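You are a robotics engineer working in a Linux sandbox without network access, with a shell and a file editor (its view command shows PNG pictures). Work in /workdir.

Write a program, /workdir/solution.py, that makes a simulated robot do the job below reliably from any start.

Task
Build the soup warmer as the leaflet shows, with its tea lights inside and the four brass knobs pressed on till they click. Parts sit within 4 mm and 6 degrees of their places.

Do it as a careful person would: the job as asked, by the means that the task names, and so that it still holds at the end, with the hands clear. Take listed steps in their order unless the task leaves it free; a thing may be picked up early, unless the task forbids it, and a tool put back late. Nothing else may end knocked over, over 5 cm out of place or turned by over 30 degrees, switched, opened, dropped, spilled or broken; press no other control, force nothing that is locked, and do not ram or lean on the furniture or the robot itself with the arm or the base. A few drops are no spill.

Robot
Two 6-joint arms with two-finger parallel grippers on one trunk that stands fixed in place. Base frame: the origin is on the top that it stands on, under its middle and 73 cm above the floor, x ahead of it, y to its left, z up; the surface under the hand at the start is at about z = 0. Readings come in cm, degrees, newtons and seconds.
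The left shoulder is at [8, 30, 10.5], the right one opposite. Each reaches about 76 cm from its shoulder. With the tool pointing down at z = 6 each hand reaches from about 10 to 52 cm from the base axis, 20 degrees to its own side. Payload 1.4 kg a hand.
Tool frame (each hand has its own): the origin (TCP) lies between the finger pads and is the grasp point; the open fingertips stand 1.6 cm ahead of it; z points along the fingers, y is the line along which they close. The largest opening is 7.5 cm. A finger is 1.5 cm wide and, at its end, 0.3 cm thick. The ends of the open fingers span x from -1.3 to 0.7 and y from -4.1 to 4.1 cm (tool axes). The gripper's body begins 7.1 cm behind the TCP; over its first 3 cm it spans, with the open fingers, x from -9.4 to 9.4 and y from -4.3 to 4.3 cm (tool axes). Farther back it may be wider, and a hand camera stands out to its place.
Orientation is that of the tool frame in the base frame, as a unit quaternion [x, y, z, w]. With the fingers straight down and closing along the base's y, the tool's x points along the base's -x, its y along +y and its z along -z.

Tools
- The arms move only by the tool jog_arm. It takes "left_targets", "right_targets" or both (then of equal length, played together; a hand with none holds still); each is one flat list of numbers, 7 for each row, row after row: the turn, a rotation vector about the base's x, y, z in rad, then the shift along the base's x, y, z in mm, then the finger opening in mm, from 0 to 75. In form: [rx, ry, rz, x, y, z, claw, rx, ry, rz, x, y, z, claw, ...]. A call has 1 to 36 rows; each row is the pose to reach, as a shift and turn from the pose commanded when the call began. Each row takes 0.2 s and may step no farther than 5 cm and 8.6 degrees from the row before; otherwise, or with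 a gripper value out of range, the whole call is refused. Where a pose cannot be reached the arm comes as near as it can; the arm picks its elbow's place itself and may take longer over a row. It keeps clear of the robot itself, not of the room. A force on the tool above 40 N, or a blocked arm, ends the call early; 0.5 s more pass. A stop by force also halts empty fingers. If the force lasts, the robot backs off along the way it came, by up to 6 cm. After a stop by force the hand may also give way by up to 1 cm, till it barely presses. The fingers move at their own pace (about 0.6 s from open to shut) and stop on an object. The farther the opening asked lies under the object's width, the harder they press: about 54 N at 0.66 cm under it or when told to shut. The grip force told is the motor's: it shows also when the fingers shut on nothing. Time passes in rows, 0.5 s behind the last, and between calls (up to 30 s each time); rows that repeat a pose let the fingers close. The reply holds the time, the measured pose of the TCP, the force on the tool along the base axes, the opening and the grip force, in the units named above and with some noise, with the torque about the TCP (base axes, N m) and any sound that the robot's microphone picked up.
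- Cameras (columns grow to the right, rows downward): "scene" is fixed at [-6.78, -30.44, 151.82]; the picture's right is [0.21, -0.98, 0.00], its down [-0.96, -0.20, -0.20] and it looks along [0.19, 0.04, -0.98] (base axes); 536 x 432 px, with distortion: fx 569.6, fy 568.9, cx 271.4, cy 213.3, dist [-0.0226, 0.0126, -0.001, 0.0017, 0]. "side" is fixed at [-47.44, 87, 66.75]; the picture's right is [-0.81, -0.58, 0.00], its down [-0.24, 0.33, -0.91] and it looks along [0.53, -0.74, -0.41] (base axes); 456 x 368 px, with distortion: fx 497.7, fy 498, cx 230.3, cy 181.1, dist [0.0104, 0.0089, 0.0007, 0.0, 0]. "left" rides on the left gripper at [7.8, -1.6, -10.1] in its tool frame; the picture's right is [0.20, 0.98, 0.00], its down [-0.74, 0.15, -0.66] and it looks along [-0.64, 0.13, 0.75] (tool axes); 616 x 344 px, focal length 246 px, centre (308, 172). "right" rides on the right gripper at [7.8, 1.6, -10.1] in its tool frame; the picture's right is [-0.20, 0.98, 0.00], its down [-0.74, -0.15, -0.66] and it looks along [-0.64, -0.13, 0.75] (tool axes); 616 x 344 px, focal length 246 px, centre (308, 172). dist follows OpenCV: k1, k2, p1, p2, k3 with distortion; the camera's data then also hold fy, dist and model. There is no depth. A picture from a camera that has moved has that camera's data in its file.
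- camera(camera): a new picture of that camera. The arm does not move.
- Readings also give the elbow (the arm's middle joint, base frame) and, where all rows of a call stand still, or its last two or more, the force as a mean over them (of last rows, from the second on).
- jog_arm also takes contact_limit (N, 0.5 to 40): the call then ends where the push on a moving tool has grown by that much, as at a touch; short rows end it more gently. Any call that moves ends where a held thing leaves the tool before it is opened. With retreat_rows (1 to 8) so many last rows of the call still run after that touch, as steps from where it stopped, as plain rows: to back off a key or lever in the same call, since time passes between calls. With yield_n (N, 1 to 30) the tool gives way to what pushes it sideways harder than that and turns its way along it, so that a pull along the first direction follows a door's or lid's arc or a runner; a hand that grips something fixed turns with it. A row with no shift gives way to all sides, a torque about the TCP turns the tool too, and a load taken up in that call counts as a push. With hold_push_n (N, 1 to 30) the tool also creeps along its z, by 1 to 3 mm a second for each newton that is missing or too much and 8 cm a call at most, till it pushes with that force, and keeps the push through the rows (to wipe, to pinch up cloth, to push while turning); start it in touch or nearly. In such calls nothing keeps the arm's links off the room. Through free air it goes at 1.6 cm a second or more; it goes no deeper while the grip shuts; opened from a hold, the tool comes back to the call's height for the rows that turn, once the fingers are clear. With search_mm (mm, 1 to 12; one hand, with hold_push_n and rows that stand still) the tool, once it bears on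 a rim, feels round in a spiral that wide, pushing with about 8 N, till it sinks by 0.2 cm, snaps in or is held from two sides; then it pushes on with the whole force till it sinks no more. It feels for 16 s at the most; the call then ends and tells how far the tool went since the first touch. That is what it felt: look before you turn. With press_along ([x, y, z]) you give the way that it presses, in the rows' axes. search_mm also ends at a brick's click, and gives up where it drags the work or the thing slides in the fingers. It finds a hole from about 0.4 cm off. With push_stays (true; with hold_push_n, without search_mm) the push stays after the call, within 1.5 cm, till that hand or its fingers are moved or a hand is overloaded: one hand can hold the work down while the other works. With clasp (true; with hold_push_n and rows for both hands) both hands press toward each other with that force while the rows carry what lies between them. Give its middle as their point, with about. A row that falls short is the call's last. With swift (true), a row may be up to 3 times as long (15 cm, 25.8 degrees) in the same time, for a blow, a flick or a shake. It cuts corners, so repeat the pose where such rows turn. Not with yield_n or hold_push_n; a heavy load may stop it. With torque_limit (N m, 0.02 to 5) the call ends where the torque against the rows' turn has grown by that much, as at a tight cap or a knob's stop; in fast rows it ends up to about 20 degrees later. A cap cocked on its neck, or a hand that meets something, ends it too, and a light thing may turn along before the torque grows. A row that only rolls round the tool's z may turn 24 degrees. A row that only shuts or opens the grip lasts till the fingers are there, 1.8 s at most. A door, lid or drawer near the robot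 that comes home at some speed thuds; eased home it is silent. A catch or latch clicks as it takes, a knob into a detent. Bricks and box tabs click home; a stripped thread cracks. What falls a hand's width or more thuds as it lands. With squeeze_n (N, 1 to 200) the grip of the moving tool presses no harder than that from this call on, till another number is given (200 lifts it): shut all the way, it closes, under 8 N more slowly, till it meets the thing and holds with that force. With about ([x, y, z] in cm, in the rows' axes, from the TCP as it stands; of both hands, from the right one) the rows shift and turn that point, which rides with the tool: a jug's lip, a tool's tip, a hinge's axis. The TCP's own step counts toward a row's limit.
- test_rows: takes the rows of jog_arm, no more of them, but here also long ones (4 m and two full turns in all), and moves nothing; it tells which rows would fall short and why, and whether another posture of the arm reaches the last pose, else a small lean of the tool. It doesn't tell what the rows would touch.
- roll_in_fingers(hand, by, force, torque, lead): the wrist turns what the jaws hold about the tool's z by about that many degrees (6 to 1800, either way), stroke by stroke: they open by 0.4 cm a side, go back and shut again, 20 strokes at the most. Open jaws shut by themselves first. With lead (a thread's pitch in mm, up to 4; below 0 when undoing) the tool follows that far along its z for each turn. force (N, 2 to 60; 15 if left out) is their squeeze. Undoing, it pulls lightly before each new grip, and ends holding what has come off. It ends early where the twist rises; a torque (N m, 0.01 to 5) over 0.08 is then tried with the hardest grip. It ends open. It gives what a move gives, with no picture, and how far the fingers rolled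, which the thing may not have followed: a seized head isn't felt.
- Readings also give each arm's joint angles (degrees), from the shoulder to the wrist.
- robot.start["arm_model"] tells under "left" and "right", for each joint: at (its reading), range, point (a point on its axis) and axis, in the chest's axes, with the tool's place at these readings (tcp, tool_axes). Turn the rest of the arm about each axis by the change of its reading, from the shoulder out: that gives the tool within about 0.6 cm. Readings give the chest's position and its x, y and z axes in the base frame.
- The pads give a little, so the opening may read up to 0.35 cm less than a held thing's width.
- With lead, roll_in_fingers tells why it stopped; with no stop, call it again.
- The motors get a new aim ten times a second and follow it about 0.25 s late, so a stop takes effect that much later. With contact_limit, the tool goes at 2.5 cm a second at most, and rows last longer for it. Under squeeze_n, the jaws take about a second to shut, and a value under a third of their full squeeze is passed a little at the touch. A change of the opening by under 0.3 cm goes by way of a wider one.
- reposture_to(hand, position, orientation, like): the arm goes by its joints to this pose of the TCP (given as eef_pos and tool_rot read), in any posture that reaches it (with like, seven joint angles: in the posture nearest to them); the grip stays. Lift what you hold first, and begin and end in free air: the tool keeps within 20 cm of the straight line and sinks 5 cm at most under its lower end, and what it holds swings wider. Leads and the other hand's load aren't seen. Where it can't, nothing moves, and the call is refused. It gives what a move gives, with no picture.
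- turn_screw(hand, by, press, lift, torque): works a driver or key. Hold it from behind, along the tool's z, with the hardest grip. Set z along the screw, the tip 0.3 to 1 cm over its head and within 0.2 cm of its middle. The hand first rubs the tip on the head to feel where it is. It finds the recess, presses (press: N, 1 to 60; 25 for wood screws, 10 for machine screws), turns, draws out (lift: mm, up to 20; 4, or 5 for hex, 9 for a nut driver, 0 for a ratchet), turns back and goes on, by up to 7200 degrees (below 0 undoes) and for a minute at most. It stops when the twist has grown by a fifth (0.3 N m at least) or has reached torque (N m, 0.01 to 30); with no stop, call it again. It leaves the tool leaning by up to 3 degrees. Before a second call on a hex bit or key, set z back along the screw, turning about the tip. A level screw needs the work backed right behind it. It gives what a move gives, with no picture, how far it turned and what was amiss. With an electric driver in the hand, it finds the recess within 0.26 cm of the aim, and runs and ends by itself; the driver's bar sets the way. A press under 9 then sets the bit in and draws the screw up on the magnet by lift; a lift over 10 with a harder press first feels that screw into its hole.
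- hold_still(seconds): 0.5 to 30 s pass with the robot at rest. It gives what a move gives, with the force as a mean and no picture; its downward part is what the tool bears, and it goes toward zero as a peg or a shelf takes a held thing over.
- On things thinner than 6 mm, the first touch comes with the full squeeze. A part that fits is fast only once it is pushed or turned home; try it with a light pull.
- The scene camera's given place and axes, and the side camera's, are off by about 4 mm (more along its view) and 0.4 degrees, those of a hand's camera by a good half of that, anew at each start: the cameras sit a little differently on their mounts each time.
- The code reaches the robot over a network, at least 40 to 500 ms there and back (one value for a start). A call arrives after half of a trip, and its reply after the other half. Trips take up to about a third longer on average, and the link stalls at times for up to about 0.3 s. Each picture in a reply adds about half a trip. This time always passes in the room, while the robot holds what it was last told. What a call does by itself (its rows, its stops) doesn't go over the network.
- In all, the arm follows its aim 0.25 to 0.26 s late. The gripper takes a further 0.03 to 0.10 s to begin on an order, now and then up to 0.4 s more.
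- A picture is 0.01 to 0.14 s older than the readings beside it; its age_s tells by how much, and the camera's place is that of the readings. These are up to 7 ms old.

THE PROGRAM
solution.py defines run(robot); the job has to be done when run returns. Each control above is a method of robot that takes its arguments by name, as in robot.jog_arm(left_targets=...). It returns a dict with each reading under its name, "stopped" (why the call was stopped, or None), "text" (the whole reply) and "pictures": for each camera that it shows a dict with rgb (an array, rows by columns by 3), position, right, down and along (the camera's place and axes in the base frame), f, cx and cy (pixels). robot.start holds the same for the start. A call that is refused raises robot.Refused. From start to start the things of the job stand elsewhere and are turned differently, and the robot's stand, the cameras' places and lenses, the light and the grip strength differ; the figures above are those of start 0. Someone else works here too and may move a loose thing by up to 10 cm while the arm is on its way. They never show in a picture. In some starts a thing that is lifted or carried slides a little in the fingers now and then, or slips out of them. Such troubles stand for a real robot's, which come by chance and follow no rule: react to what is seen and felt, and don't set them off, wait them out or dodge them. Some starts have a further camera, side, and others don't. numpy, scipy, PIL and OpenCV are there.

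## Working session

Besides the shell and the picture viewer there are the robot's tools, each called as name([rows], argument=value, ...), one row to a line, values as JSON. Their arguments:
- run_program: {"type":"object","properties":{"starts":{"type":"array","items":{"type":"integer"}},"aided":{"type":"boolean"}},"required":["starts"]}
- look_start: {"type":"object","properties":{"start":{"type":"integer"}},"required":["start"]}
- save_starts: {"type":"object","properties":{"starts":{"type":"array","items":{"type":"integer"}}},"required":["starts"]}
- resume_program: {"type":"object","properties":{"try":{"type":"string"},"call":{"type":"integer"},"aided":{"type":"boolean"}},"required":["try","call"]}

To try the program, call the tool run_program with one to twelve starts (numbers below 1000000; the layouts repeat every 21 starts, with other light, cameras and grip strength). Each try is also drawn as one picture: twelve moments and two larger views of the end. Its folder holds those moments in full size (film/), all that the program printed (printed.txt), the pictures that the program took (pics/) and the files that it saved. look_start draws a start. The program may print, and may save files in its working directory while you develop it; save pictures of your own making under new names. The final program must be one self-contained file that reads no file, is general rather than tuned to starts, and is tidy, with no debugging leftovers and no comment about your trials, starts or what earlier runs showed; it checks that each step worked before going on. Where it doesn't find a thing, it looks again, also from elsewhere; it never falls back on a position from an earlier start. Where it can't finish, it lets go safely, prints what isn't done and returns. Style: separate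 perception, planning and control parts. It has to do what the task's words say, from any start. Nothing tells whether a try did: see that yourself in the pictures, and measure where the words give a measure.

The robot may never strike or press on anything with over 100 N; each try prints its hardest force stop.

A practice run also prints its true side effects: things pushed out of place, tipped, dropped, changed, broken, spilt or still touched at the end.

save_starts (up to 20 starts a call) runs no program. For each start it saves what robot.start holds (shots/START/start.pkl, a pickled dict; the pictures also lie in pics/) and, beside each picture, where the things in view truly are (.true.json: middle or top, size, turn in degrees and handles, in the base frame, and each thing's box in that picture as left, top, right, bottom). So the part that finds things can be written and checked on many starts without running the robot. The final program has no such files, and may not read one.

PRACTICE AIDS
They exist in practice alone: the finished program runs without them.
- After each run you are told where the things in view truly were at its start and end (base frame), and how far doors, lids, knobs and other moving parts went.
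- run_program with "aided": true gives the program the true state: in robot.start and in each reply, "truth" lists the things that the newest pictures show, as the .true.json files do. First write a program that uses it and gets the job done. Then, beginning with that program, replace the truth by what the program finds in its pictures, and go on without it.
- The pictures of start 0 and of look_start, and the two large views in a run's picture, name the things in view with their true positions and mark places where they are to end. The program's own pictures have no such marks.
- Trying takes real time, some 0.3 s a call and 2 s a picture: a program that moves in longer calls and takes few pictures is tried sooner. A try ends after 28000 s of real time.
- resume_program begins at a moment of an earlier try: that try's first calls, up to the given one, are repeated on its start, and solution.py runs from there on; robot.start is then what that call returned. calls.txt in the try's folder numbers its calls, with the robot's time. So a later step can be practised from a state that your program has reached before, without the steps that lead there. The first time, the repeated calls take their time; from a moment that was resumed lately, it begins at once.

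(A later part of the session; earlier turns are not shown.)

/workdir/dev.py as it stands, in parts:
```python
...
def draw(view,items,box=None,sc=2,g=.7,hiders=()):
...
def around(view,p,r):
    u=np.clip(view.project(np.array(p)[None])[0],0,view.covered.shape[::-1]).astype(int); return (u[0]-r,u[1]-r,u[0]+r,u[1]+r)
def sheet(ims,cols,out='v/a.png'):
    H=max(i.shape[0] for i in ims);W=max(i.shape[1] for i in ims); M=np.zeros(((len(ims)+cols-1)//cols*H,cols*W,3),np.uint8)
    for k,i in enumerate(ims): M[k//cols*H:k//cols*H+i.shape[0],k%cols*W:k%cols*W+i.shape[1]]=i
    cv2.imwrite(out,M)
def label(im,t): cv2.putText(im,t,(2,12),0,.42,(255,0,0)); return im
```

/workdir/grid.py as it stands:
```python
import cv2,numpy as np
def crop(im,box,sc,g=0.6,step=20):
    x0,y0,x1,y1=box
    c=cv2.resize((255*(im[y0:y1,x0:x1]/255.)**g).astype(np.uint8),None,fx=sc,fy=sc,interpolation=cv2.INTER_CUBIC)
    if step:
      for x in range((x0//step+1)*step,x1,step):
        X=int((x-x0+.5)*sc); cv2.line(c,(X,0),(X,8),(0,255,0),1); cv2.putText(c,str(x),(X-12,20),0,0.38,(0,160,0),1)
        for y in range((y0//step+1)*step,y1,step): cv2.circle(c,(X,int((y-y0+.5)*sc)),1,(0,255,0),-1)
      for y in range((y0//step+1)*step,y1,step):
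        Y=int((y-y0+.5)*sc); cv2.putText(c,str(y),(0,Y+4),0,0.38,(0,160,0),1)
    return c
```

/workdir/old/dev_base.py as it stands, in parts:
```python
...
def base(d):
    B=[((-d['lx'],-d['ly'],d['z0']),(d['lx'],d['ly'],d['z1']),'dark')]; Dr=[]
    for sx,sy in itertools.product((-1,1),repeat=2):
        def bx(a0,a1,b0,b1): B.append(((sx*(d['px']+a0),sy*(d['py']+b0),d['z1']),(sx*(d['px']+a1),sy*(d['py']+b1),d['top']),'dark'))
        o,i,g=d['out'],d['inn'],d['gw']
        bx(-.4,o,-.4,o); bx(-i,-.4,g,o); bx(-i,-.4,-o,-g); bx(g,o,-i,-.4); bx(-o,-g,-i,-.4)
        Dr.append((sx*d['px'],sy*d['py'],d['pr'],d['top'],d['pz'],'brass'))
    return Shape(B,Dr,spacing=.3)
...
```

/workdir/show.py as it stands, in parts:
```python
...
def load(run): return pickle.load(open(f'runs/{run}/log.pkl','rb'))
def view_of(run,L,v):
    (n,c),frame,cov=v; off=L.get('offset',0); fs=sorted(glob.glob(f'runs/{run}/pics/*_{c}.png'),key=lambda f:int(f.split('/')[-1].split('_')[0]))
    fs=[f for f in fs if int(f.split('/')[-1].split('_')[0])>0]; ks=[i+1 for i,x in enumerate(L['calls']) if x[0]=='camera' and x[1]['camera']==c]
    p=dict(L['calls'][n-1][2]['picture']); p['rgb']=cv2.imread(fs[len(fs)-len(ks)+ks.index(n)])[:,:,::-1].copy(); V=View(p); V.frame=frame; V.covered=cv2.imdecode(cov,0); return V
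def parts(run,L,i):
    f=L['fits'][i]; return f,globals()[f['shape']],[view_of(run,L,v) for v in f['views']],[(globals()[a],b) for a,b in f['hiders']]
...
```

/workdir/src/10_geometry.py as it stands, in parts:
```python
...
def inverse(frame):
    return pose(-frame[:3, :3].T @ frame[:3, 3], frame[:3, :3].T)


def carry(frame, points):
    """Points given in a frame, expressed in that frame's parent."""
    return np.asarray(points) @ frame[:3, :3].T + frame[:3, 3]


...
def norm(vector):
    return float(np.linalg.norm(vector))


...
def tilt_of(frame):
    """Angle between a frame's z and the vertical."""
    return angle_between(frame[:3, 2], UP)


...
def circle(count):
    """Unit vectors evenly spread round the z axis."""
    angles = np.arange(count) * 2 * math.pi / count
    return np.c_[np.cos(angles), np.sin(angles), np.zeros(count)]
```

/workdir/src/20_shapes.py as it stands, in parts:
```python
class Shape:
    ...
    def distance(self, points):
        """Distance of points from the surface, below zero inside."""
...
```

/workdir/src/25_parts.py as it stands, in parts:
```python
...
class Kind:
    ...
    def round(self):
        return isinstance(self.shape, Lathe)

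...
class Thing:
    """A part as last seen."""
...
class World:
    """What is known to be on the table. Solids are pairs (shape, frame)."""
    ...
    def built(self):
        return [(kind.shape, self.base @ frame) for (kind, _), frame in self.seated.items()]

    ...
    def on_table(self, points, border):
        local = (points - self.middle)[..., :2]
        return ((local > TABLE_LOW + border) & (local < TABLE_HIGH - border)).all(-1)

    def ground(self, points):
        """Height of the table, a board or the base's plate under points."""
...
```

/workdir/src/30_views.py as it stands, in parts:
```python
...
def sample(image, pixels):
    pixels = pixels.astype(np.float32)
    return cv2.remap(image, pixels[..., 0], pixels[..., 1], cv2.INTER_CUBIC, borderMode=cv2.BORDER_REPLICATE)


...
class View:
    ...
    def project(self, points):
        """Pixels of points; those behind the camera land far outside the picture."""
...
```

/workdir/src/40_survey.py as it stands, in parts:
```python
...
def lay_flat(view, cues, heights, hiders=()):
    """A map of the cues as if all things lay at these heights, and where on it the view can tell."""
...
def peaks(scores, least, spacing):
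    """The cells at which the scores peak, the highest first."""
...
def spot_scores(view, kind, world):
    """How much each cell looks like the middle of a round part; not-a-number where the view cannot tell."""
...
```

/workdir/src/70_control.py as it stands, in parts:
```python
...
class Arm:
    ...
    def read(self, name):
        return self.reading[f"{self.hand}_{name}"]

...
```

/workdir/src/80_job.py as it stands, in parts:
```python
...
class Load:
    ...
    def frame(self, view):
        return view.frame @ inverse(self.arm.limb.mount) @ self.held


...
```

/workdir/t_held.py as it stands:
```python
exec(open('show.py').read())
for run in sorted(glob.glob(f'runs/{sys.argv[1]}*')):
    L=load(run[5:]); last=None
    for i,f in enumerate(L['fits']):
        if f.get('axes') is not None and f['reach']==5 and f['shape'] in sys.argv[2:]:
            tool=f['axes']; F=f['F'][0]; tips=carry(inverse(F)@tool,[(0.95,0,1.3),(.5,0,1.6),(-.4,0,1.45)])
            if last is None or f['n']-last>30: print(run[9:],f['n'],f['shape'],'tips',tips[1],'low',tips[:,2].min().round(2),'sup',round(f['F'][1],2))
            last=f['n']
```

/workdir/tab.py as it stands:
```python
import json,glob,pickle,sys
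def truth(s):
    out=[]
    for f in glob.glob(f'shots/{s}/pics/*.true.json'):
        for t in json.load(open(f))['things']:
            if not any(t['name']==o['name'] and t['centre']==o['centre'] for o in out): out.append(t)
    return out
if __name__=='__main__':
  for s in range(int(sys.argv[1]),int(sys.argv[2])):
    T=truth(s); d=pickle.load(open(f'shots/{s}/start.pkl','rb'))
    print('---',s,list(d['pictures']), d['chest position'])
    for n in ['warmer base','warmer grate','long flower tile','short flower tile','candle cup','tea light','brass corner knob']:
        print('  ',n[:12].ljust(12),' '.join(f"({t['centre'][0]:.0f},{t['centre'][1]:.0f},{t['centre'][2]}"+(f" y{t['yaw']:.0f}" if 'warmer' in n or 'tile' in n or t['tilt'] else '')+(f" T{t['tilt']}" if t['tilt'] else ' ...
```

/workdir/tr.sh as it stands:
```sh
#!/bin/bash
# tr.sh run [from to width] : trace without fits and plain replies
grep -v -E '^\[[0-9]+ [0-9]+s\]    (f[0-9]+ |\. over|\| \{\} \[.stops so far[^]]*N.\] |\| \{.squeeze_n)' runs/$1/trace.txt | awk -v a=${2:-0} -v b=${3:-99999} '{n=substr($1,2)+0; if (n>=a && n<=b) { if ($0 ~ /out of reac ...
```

resume_program(try="011_start2", call=132, aided=true)

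```text
start 2: the program ran to its end; ended at 352 s after 29 calls; force stops 0; side effects: warmer base is still touched; warmer cup is still touched; picture: runs/012_start2/film.png
truly, at the start (base frame, cm): warmer base middle [32.3, 2.2, 4.8], turned -87.0 degrees; candle cup middle [21.7, 40.4, 1.8], turned 83.0 degrees; tea light middle [25.4, 33.1, 1.8], turned 68.0 degrees; candle cup middle [36.2, 51.4, 0.9], turned -147.0 degrees; tea light middle [9.4, 13.3, 0.9], turned -9.0 degrees; candle cup middle [19.1, 22.5, 1.8], turned -32.0 degrees; tea light middle [16.5, -8.6, 0.9], turned -57.0 degrees; long flower tile middle [44.2, -30.5, 3.7], turned -90.0 degrees; long flower tile middle [38.8, -30.5, 3.7], turned -90.0 degrees; short flower tile middle [33.0, -23.7, 3.7], turned -90.0 degrees; short flower tile middle [33.0, -37.3, 3.7], turned -90.0 degrees; warmer grate middle [39.0, 30.5, 2.4], turned -90.0 degrees; brass corner knob middle [42.1, -17.1, 1.8], turned 78.0 degrees; brass corner knob middle [19.4, 8.4, 0.9], turned -148.0 degrees; brass corner knob middle [15.9, -1.3, 0.9], turned -15.0 degrees; brass corner knob middle [20.1, -45.7, 1.3], turned -170.0 degrees
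truly, at the end (base frame, cm): warmer base middle [32.3, 2.2, 4.8], turned -87.0 degrees; candle cup middle [32.2, 2.1, 2.7], turned 10.0 degrees; tea light middle [25.4, 33.1, 1.8], turned 68.0 degrees; candle cup middle [32.8, -3.7, 3.2], turned 125.0 degrees; tea light middle [9.4, 13.3, 0.9], turned -9.0 degrees; candle cup middle [32.1, 8.2, 2.7], turned -104.0 degrees; tea light middle [16.5, -8.6, 0.9], turned -57.0 degrees; long flower tile middle [44.2, -30.5, 3.7], turned -90.0 degrees; long flower tile middle [38.8, -30.5, 3.7], turned -90.0 degrees; short flower tile middle [33.0, -23.7, 3.7], turned -90.0 degrees; short flower tile middle [33.0, -37.3, 3.7], turned -90.0 degrees; warmer grate middle [39.0, 30.5, 2.4], turned -90.0 degrees; brass corner knob middle [42.1, -17.1, 1.8], turned 78.0 degrees; brass corner knob middle [19.4, 8.4, 0.9], turned -148.0 degrees; brass corner knob middle [15.9, -1.3, 0.9], turned -15.0 degrees; brass corner knob middle [20.1, -45.7, 1.3], turned -170.0 degrees
255.7 [32.82, -3.41, 4.31] [2.7, -4.6, 6.8] 4.68 [] [[32.2, 2.1, 2.7], [32.5, -3.8, 3.0], [32.1, 8.2, 2.7]]
272.5 [32.82, -3.4, 4.23] [-2.5, 2.1, 6.3] 4.68 ['the left tool went since the first touch: [0.02, 0.05, 0.0]'] [[32.2, 2.1, 2.7], [32.5, -3.7, 3.0], [32.1, 8.2, 2.7]]
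275.7 [32.91, -3.39, 4.26] [1.5, -4.7, 12.2] 4.68 [] [[32.2, 2.1, 2.7], [32.5, -3.8, 3.0], [32.1, 8.2, 2.7]]
292.5 [32.89, -3.37, 4.21] [-4.9, 4.1, 7.0] 4.68 ['the left tool went since the first touch: [0.02, 0.06, 0.01]'] [[32.2, 2.1, 2.7], [32.6, -3.7, 3.0], [32.1, 8.2, 2.7]]
295.5 [32.91, -3.31, 4.25] [2.3, -3.5, 10.1] 4.68 [] [[32.2, 2.1, 2.7], [32.6, -3.7, 3.0], [32.1, 8.2, 2.7]]
312.3 [32.95, -3.22, 4.24] [-1.9, 1.0, 8.0] 4.68 ['the left tool went since the first touch: [0.01, 0.05, 0.04]'] [[32.2, 2.1, 2.7], [32.6, -3.7, 3.1], [32.1, 8.2, 2.7]]
315.3 [32.99, -3.22, 4.26] [1.8, -4.0, 12.1] 4.68 [] [[32.2, 2.1, 2.7], [32.6, -3.7, 3.1], [32.1, 8.2, 2.7]]
332.1 [33.04, -3.18, 4.26] [-1.3, -2.0, 8.1] 4.68 ['the left tool went since the first touch: [0.05, 0.01, 0.03]'] [[32.2, 2.1, 2.7], [32.6, -3.7, 3.1], [32.1, 8.2, 2.7]]
335.1 [33.18, -3.19, 4.27] [-1.0, -3.3, 8.9] 4.68 [] [[32.2, 2.1, 2.7], [32.8, -3.7, 3.1], [32.1, 8.2, 2.7]]
351.9 [33.21, -3.15, 4.29] [-2.9, 0.3, 7.9] 4.68 ['the left tool went since the first touch: [0.02, 0.03, 0.04]'] [[32.2, 2.1, 2.7], [32.8, -3.7, 3.2], [32.1, 8.2, 2.7]]
every row is in reach
```

```bash
cd /workdir && sed -i 's/f\[.n.\]-last>30/f["n"]-last>14/' t_held.py && python3 t_held.py 011 CUP LIGHT | awk '{printf "%s %s %s %s %s | ", $1,$2,$3,$(NF-2),$NF; if (NR%4==0) print ""}'; echo; ./tr.sh 011_start13 470 481 200; ./tr.sh 011_start13 0 470 110 | grep -E "examine tl|pick|search" | awk '{$1=""; print}' | uniq -c | tr '\n' ';' | cut -c1-1500
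```

```text
start0 54 CUP -0.31 0.71 | start0 84 CUP -0.32 0.67 | start1 51 CUP -0.14 0.67 | start1 85 CUP -0.16 0.82 | 
start1 135 CUP -0.22 0.87 | start1 284 LIGHT -0.02 0.47 | start10 55 CUP -0.22 0.78 | start10 70 CUP -0.26 0.77 | 
start10 97 CUP -0.2 0.79 | start10 136 CUP 0.18 0.28 | start10 167 LIGHT -0.3 0.18 | start10 243 LIGHT 0.05 0.14 | 
start10 356 LIGHT -0.01 0.58 | start12 52 CUP -0.22 0.79 | start12 85 CUP -0.17 0.86 | start12 117 CUP -0.21 0.66 | 
start12 149 LIGHT -0.08 0.95 | start12 217 LIGHT -0.05 0.6 | start12 325 LIGHT -0.15 0.85 | start13 53 CUP -0.34 0.65 | 
start13 85 CUP -0.38 0.62 | start13 177 CUP -0.26 0.7 | start13 255 LIGHT -0.27 0.49 | start13 300 LIGHT -0.23 0.32 | 
start2 61 CUP -0.31 0.65 | start2 88 CUP -0.39 0.61 | start2 119 CUP -0.65 0.63 | start2 275 CUP -0.27 0.7 | 
start2 307 LIGHT -0.06 0.92 | start2 437 LIGHT 0.05 0.46 | start2 503 LIGHT -0.2 0.73 | start3 53 CUP -0.26 0.85 | 
start3 87 CUP -0.38 0.63 | start3 123 CUP -0.14 0.59 | start3 159 CUP -0.36 0.37 | start4 62 CUP -0.19 0.64 | 
start4 95 CUP -0.24 0.85 | start5 58 CUP -0.31 0.48 | start5 124 CUP 0.09 0.69 | start8 57 CUP -0.47 0.53 | 
start8 92 CUP -0.34 0.72 | start8 127 CUP -0.29 0.44 | start8 172 LIGHT -0.19 0.55 | start8 894 LIGHT -0.03 0.08 | 
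start8 933 LIGHT -0.45 0.57 | 
[474] -> truth [34.7, -27.0, 3.1] y115.0 T0 tl[32.2 -43.6 2. ]T52r+0.00 tl[27.3 -35. 0.8]T0
[474] examine tl[27.3 -35. 0.8]T0 right
[480] -> truth [34.7, -27.0, 3.1] y115.0 T0 tl[32.2 -43.6 2. ]T52r+0.00
[480] TROUBLE a tl lies where it cannot be gripped
[480] recover
[481] TROUBLE a tl lies where it cannot be gripped
[481] recover
      1  pick right cup[19.9 -16.6 0.9]T0r c1.3 ->0 [35.2 -21.5 2.6]T0 pitch0;      1  pick right cup[25.2 -3.4 1.8]T0r c1.4 ->2 [36. -15.6 2.6]T0 pitch5;      1  search cup;      1  pick right cup[27.8 10.3 1.8]T0r c1.6 ->1 [33.9 -27.4 2.6]T0 pitch10;      1  examine tl[26.1 -65.3 1.6]T0 right;      1  examine tl[22.5 -60.8 1.6]T0 right;      1  examine tl[31.5 -35.6 0.8]T0 right;      1  examine tl[27. -18.2 0.8]T0 right;      1  examine tl[48. -41.6 0.8]T0 right;      1  examine tl[31.8 -43.4 1.6]T0 right;      1  examine tl[16.8 -60.2 0.8]T0 right;      1  examine tl[27.3 -65.9 0.8]T0 right;      1  examine tl[8.7 0.7 0.8]T0 right;      1  pick right tl[8.4 0.9 0.8]T0r c2.6 ->1 [33.9 -27.4 3. ]T0 pitch0;      1  examine tl[31.2 5.5 1.6]T0 right;      1  examine tl[36.9 7.6 1.6]T0 right;      1  examine tl[31.5 -46.4 1.6]T0 right;      1  examine tl[9.6 10.9 0.8]T0 right;      1  pick right tl[9. 11.5 0.8]T0r c2.2 ->0 [34.9 -21.5 3. ]T0 pitch5;      1  examine tl[36.9 -36.2 0.8]T0 right;      1  examine tl[40.8 -35.6 0.8]T0 right;      1  examine tl[47.1 -40.7 0.8]T0 right;      1  examine tl[39. -60.2 1.6]T0 right;      1  examine tl[23.7 -60.5 1.6]T0 right;      1  examine tl[22.2 -65.6 0.8]T0 right;      1  examine tl[16.8 -61.1 0.8]T0 right;      1  examine tl[16.5 -51.5 0.8]T0 right;      1  examine tl[28.5 -59.9 1.6]T0 right;      1  examine tl[23.4 -65.3 0.8]T0 right;      1  examine tl[41.1 -66.5 0.8]T0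 right;      1  examine tl[34.2 -6.2 0.8]T0 right;      1  exam
```

```bash
cd /workdir && cat > t_pick.py <<'E'
exec(open('show.py').read())
# t_pick.py prefix shape held|hover|exam  maxsup n  r scale
pre,shape,mode,mx,n,r,sc=sys.argv[1:8]; ims=[]; c=[]
for run in sorted(glob.glob(f'runs/{pre}*')):
    run=run[5:]; L=load(run); last=-99
    for i,f in enumerate(L['fits']):
        m='held' if f.get('axes') is not None and f['reach']==5 else 'exam' if f['reach'] is None else 'hover' if f['reach']==8 else ''
        if f['shape']==shape and m==mode and eval(mx,{'s':f['F'][1]}) and f['n']-last>4: c.append((run,i)); last=f['n']
print(len(c)); rng=np.random.default_rng(1); c=[c[i] for i in sorted(rng.permutation(len(c))[:int(n)])]
for run,i in c:
    L=load(run); f,S,V,H=parts(run,L,i); F=f['F'][0]; v=V[0]; ims.append(label(draw(v,[(S,F)],around(v,F[:3,3],int(r)),float(sc),.75,H),f"{run[9:]} f{i} {f['F'][1]:.2f} T{tilt_of(F)/DEG:.0f}"))
sheet(ims,int(1500/(2*int(r)*float(sc))))
E
python3 t_pick.py 011 LIGHT held 's<.6' 15 56 2.6
```

```text
10
```

View /workdir/v/a.png

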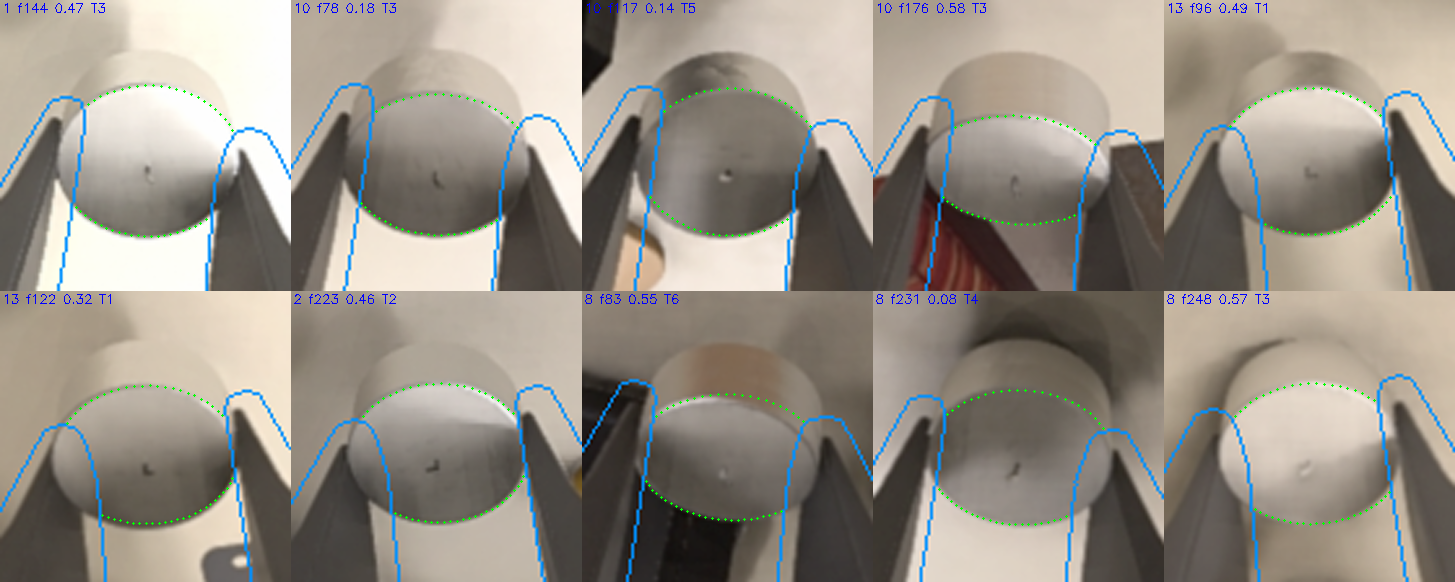

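```bash
cd /workdir && cat > chartdata.py <<'E'
exec(open('show.py').read())
from tab import truth
TN={'candle cup':CUPS,'tea light':LIGHTS,'brass corner knob':KNOBS}
def world_of(ws):
    w=World([]); w.base,w.middle,w.boards=ws['base'],ws['middle'],list(ws['boards']); w.fixtures=[(globals()[a],b) for a,b in ws['fixtures']]
    w.loose=[Thing(globals()[k],f,e,l) for k,f,e,l in ws['loose']]; w.seated={(globals()[k],i):f for k,i,f in ws['seated']}; return w
def chart_views(pre,skip=('011_start5',),every=1):
    for run in sorted(glob.glob(f'runs/{pre}*')):
        run=run[5:]
        if run in skip: continue
        L=load(run); T0=truth(int(run.split('start')[1])%21); tb=[t for t in T0 if t['name']=='warmer base'][0]['centre']
        for j,(n,v,trust,ws,tr) in enumerate(L['chart']):
            if v[0][1]!='scene' and j>14 and j%every: continue
            w=world_of(ws); off=np.r_[w.base[:2,3]-tb[:2],0]
            tr=[e for nn,k,e in L['calls'][v[0][0]-1:v[0][0]]][0].get('truth',tr)
            yield run,j,view_of(run,L,v),w,[(TN[t['name']],np.array(t['centre'])+off,t['tilt']) for t in tr if t['name'] in TN],[(TN[t['name']],np.array(t['centre'])+off) for t in T0 if t['name'] in TN]
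E
cat > t_spot.py <<'E'
exec(open('chartdata.py').read())
if len(sys.argv)>2: exec(open(sys.argv[2]).read())
out={k:[] for k in SPOT_SIGNS}; t0=time.time()
for run,j,v,w,T,T0 in chart_views(sys.argv[1],every=4):
    for k in SPOT_SIGNS:
        sc=spot_scores(v,k,w); own=[(p,t) for kk,p,t in T if kk is k and p[2]<2.5]
        for p,t in own:
            m=np.linalg.norm((MAP-p)[...,:2],axis=-1)
            if np.isfinite(sc[m<.7]).all(): out[k].append((1,np.nanmax(sc[m<1.5]),run,j,p,v.frame[2,3]>55,t))
        for c in peaks(sc,0.02,2.5):
            if all(norm((MAP[c]-p)[:2])>2.5 for kk,p,*_ in T+T0 if kk is k): out[k].append((0,sc[c],run,j,MAP[c],v.frame[2,3]>55,0))
for k,o in out.items():
  for scene in (1,0):
    a=np.sort([x[1] for x in o if x[0] and x[5]==scene]); b=np.sort([x[1] for x in o if not x[0] and x[5]==scene])[::-1]
    print(k.name,'scene' if scene else 'hand ','true',len(a),a[:6],np.percentile(a,[10,25,50]),'false',len(b),b[:6],b[[min(len(b)-1,i) for i in (10,20,40)]] if len(b) else '')
pickle.dump({k.name:o for k,o in out.items()},open('exp/spots.pkl','wb')); print(time.time()-t0)
E
OMP_NUM_THREADS=1 python3 t_spot.py 011
```

```text
cup scene true 102 [0.15 0.15 0.16 0.17 0.18 0.18] [0.28 0.38 0.51] false 281 [0.11 0.09 0.08 0.08 0.07 0.07] [0.06 0.06 0.05]
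cup hand  true 48 [0.13 0.14 0.19 0.19 0.24 0.25] [0.25 0.48 0.56] false 200 [0.13 0.13 0.12 0.12 0.12 0.11] [0.09 0.07 0.06]
tea light scene true 111 [0.05 0.05 0.06 0.06 0.06 0.06] [0.07 0.09 0.1 ] false 345 [0.59 0.48 0.47 0.46 0.44 0.41] [0.38 0.33 0.24]
tea light hand  true 32 [0.04 0.04 0.04 0.04 0.07 0.07] [0.04 0.09 0.09] false 767 [0.52 0.51 0.5  0.5  0.49 0.47] [0.42 0.36 0.28]
knob scene true 158 [0.3  0.3  0.3  0.3  0.3  0.31] [0.33 0.38 0.43] false 224 [0.24 0.23 0.19 0.16 0.15 0.14] [0.13 0.1  0.08]
knob hand  true 30 [0.38 0.39 0.4  0.4  0.4  0.42] [0.4  0.42 0.48] false 486 [0.15 0.15 0.14 0.14 0.14 0.14] [0.11 0.1  0.09]
492.94348883628845
```

```bash
cd /workdir && cat > t_cache.py <<'E'
exec(open('chartdata.py').read())
out=[]
for run,j,v,w,T,T0 in chart_views(sys.argv[1],every=5):
    hid=w.fixtures+w.built()+[(BASE_HULL,w.base)]+[(t.kind.shape,t.frame) for t in w.loose if not t.kind.round]
    g=w.ground(MAP); P=MAP+UP*(g+1.55)[...,None]; _,seen=lay_flat(v,('red',),g+1.55,hid); seen*=w.on_table(MAP,.5)
    near=np.min([s.distance(carry(inverse(f),(MAP+UP*(g+.8)[...,None]).reshape(-1,3))) for s,f in hid],0).reshape(g.shape)
    out.append(dict(run=run,j=j,rgb=sample(v.colours,v.project(P)).clip(0,255).round().astype(np.uint8),seen=seen>0,g=(g*10).round().astype(np.uint8),near=(near.clip(0,20)*10).astype(np.uint8),eye=v.eye,T=[(k.name,p,t) for k,p,t in T],T0=[(k.name,p) for k,p in T0],mid=w.middle))
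pickle.dump(out,open('exp/flat.pkl','wb')); print(len(out))
E
OMP_NUM_THREADS=1 python3 t_cache.py 011; cat > t_col.py <<'E'
exec(open('dev.py').read()); D=pickle.load(open('exp/flat.pkl','rb')); ims=[]; R=[]
for d in D:
    c=d['rgb'].astype(np.float32); tb=d['seen']&(d['g']==0)
    if tb.sum()<500: continue
    med=np.median(c[tb],0)
    for k,p,t in d['T']:
        m=np.linalg.norm((MAP-p)[...,:2],axis=-1)<1.0
        if k=='tea light' and p[2]<2.5 and d['seen'][m].all():
            x=np.median(c[m],0); l=np.log((x+5)/(med+5)); R.append((d['eye'][2]>55,l[1],l[2]-l[0],l[1]-(l[0]+l[2])/2,t,int(d['run'][9:]))); i,j=np.argwhere(m).mean(0).astype(int)
            pad=cv2.copyMakeBorder(d['rgb'],20,20,20,20,0); ims.append(label(cv2.resize(pad[i+6:i+35,j+6:j+35,::-1],(87,87)),f"{l[2]-l[0]:.2f}"))
R=np.array(R)
for s in (1,0): print('scene',s,'logbright',np.percentile(R[R[:,0]==s,1],[0,5,25,50,75,100]),'b-r',np.percentile(R[R[:,0]==s,2],[0,5,25,50,75,100]),'g',np.percentile(R[R[:,0]==s,3],[0,5,25,50,75,100]))
sheet([ims[i] for i in np.argsort(R[:,2])[::2]],16)
E
python3 t_col.py
```

```text
238
scene 1 logbright [-0.25  0.07  0.21  0.28  0.34  0.45] b-r [0.04 0.07 0.09 0.1  0.1  0.12] g [-0.03 -0.02 -0.02 -0.02 -0.01 -0.  ]
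scene 0 logbright [-0.24 -0.1   0.03  0.12  0.23  0.5 ] b-r [0.03 0.04 0.05 0.08 0.09 0.16] g [-0.04 -0.02 -0.02 -0.01 -0.01  0.  ]
```

View /workdir/v/a.png

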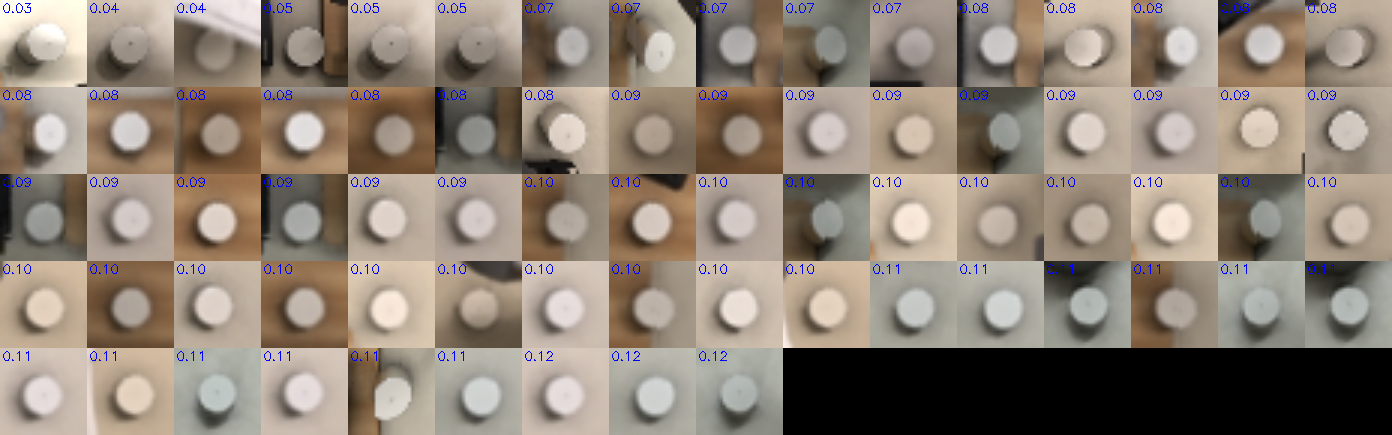

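```bash
cd /workdir && cat > t_ring.py <<'E'
exec(open('dev.py').read()); D=pickle.load(open('exp/flat.pkl','rb'))
def moved(layer,shift): return cv2.warpAffine(layer,np.float32([[1,0,-shift[1]/CELL],[0,1,-shift[0]/CELL]]),layer.shape[::-1],borderValue=np.nan)
def score(d,P):
    r,g,b=cv2.split(d['rgb'].astype(np.float32)); v=np.log(b+15)+P['k']*np.log((b+15)/(r+15)); v[~d['seen']]=np.nan
    S=[]
    for way in circle(12):
        a=[moved(v,way*x) for x in (0.7,1.1,1.5,1.9,2.3,2.7)]
        step=np.fmax(np.fmax(a[1]-a[3],a[2]-a[4]),a[3]-a[5]) if P['wide'] else np.fmax(a[2]-a[4],(a[1]+a[2]-a[3]-a[4])/2)
        rough=abs(a[0]-a[1])+P['c']*abs(a[1]-moved(v,-way*1.1))
        S.append(np.clip(step/P['s'],-.5,1)-np.minimum(rough/P['r'],1))
    S=np.array(S); n=np.isfinite(S).sum(0); s=np.nansum(S,0)/np.maximum(n,1)*(n/12)**P['e']
    tb=d['seen']&(d['g']==0); grey=cv2.blur(np.log((b+15)/(r+15)),(5,5)); lum=cv2.blur(np.log(g+15),(5,5))
    if tb.sum()>300: s=s-np.clip((np.median(grey[tb])+.02-grey)/.1,0,1)-np.clip((np.median(lum[tb])-.5-lum)/.3,0,1)
    s=np.where(d['near']<P['near'],0,s); loc=(MAP-d['mid'])[...,:2]
    return np.where((n<7)|~((loc>TABLE_LOW+2)&(loc<TABLE_HIGH-2)).all(-1),np.nan,s)
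def ev(P,show=False):
    A=[];B=[]
    for d in D:
        sc=score(d,P); pad=cv2.copyMakeBorder(d['rgb']*(d['seen'][...,None]*.5+.5),20,20,20,20,0).astype(np.uint8); cr=lambda c,s:label(cv2.resize(pad[c[0]+6:c[0]+35,c[1]+6:c[1]+35,::-1],(87,87)),f"{s:.2f} {d['run'][9:]}")
        for k,p,t in d['T']:
            m=np.linalg.norm((MAP-p)[...,:2],axis=-1)
            if k=='tea light' and p[2]<2.5 and np.isfinite(sc[m<.7]).all(): s=np.nanmax(sc[m<1.5]); A.append((s,d['eye'][2]>55,cr(np.unravel_index(m.argmin(),m.shape),s)))
        for c in peaks(sc,0.2,2.5):
            if all(norm((MAP[c]-p)[:2])>2.5 for k,p,*_ in d['T']+d['T0'] if k=='tea light'): B.append((sc[c],d['eye'][2]>55,cr(c,sc[c])))
    A.sort(key=lambda x:x[0]); B.sort(key=lambda x:-x[0]); print(P,'\n  true',len(A),np.array([A[i][0] for i in (0,1,2,4,8,16,32,64)]),'false',np.array([B[i][0] for i in (0,1,2,4,8,16,32) if i<len(B)]))
    if show: sheet([x[2] for x in A[:32]+B[:32]],16)
P=dict(k=1,wide=0,s=.15,r=.3,c=0,e=.5,near=12); ev(P,True)
for ch in ({'wide':1},{'k':2.5},{'s':.1},{'c':.5},{'r':.15}): ev({**P,**ch})
E
OMP_NUM_THREADS=1 python3 t_ring.py
```

```text
{'k': 1, 'wide': 0, 's': 0.15, 'r': 0.3, 'c': 0, 'e': 0.5, 'near': 12} 
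  true 135 [0.58 0.6  0.62 0.63 0.83 0.94 0.96 0.98] false [0.7  0.66 0.64 0.63 0.61 0.58 0.54]
{'k': 1, 'wide': 1, 's': 0.15, 'r': 0.3, 'c': 0, 'e': 0.5, 'near': 12} 
  true 135 [0.63 0.65 0.66 0.67 0.87 0.94 0.96 0.98] false [0.77 0.76 0.7  0.69 0.68 0.67 0.63]
{'k': 2.5, 'wide': 0, 's': 0.15, 'r': 0.3, 'c': 0, 'e': 0.5, 'near': 12} 
  true 135 [0.69 0.71 0.73 0.74 0.86 0.93 0.95 0.97] false [0.78 0.68 0.67 0.65 0.65 0.62 0.57]
{'k': 1, 'wide': 0, 's': 0.1, 'r': 0.3, 'c': 0, 'e': 0.5, 'near': 12} 
  true 135 [0.65 0.67 0.69 0.7  0.88 0.94 0.96 0.98] false [0.79 0.76 0.73 0.73 0.7  0.67 0.62]
{'k': 1, 'wide': 0, 's': 0.15, 'r': 0.3, 'c': 0.5, 'e': 0.5, 'near': 12} 
  true 135 [0.13 0.41 0.42 0.42 0.45 0.77 0.9  0.95] false [0.67 0.55 0.54 0.53 0.5  0.48 0.45]
{'k': 1, 'wide': 0, 's': 0.15, 'r': 0.15, 'c': 0, 'e': 0.5, 'near': 12} 
  true 135 [0.52 0.56 0.56 0.57 0.74 0.87 0.92 0.95] false [0.63 0.58 0.54 0.54 0.52 0.49 0.47]
```

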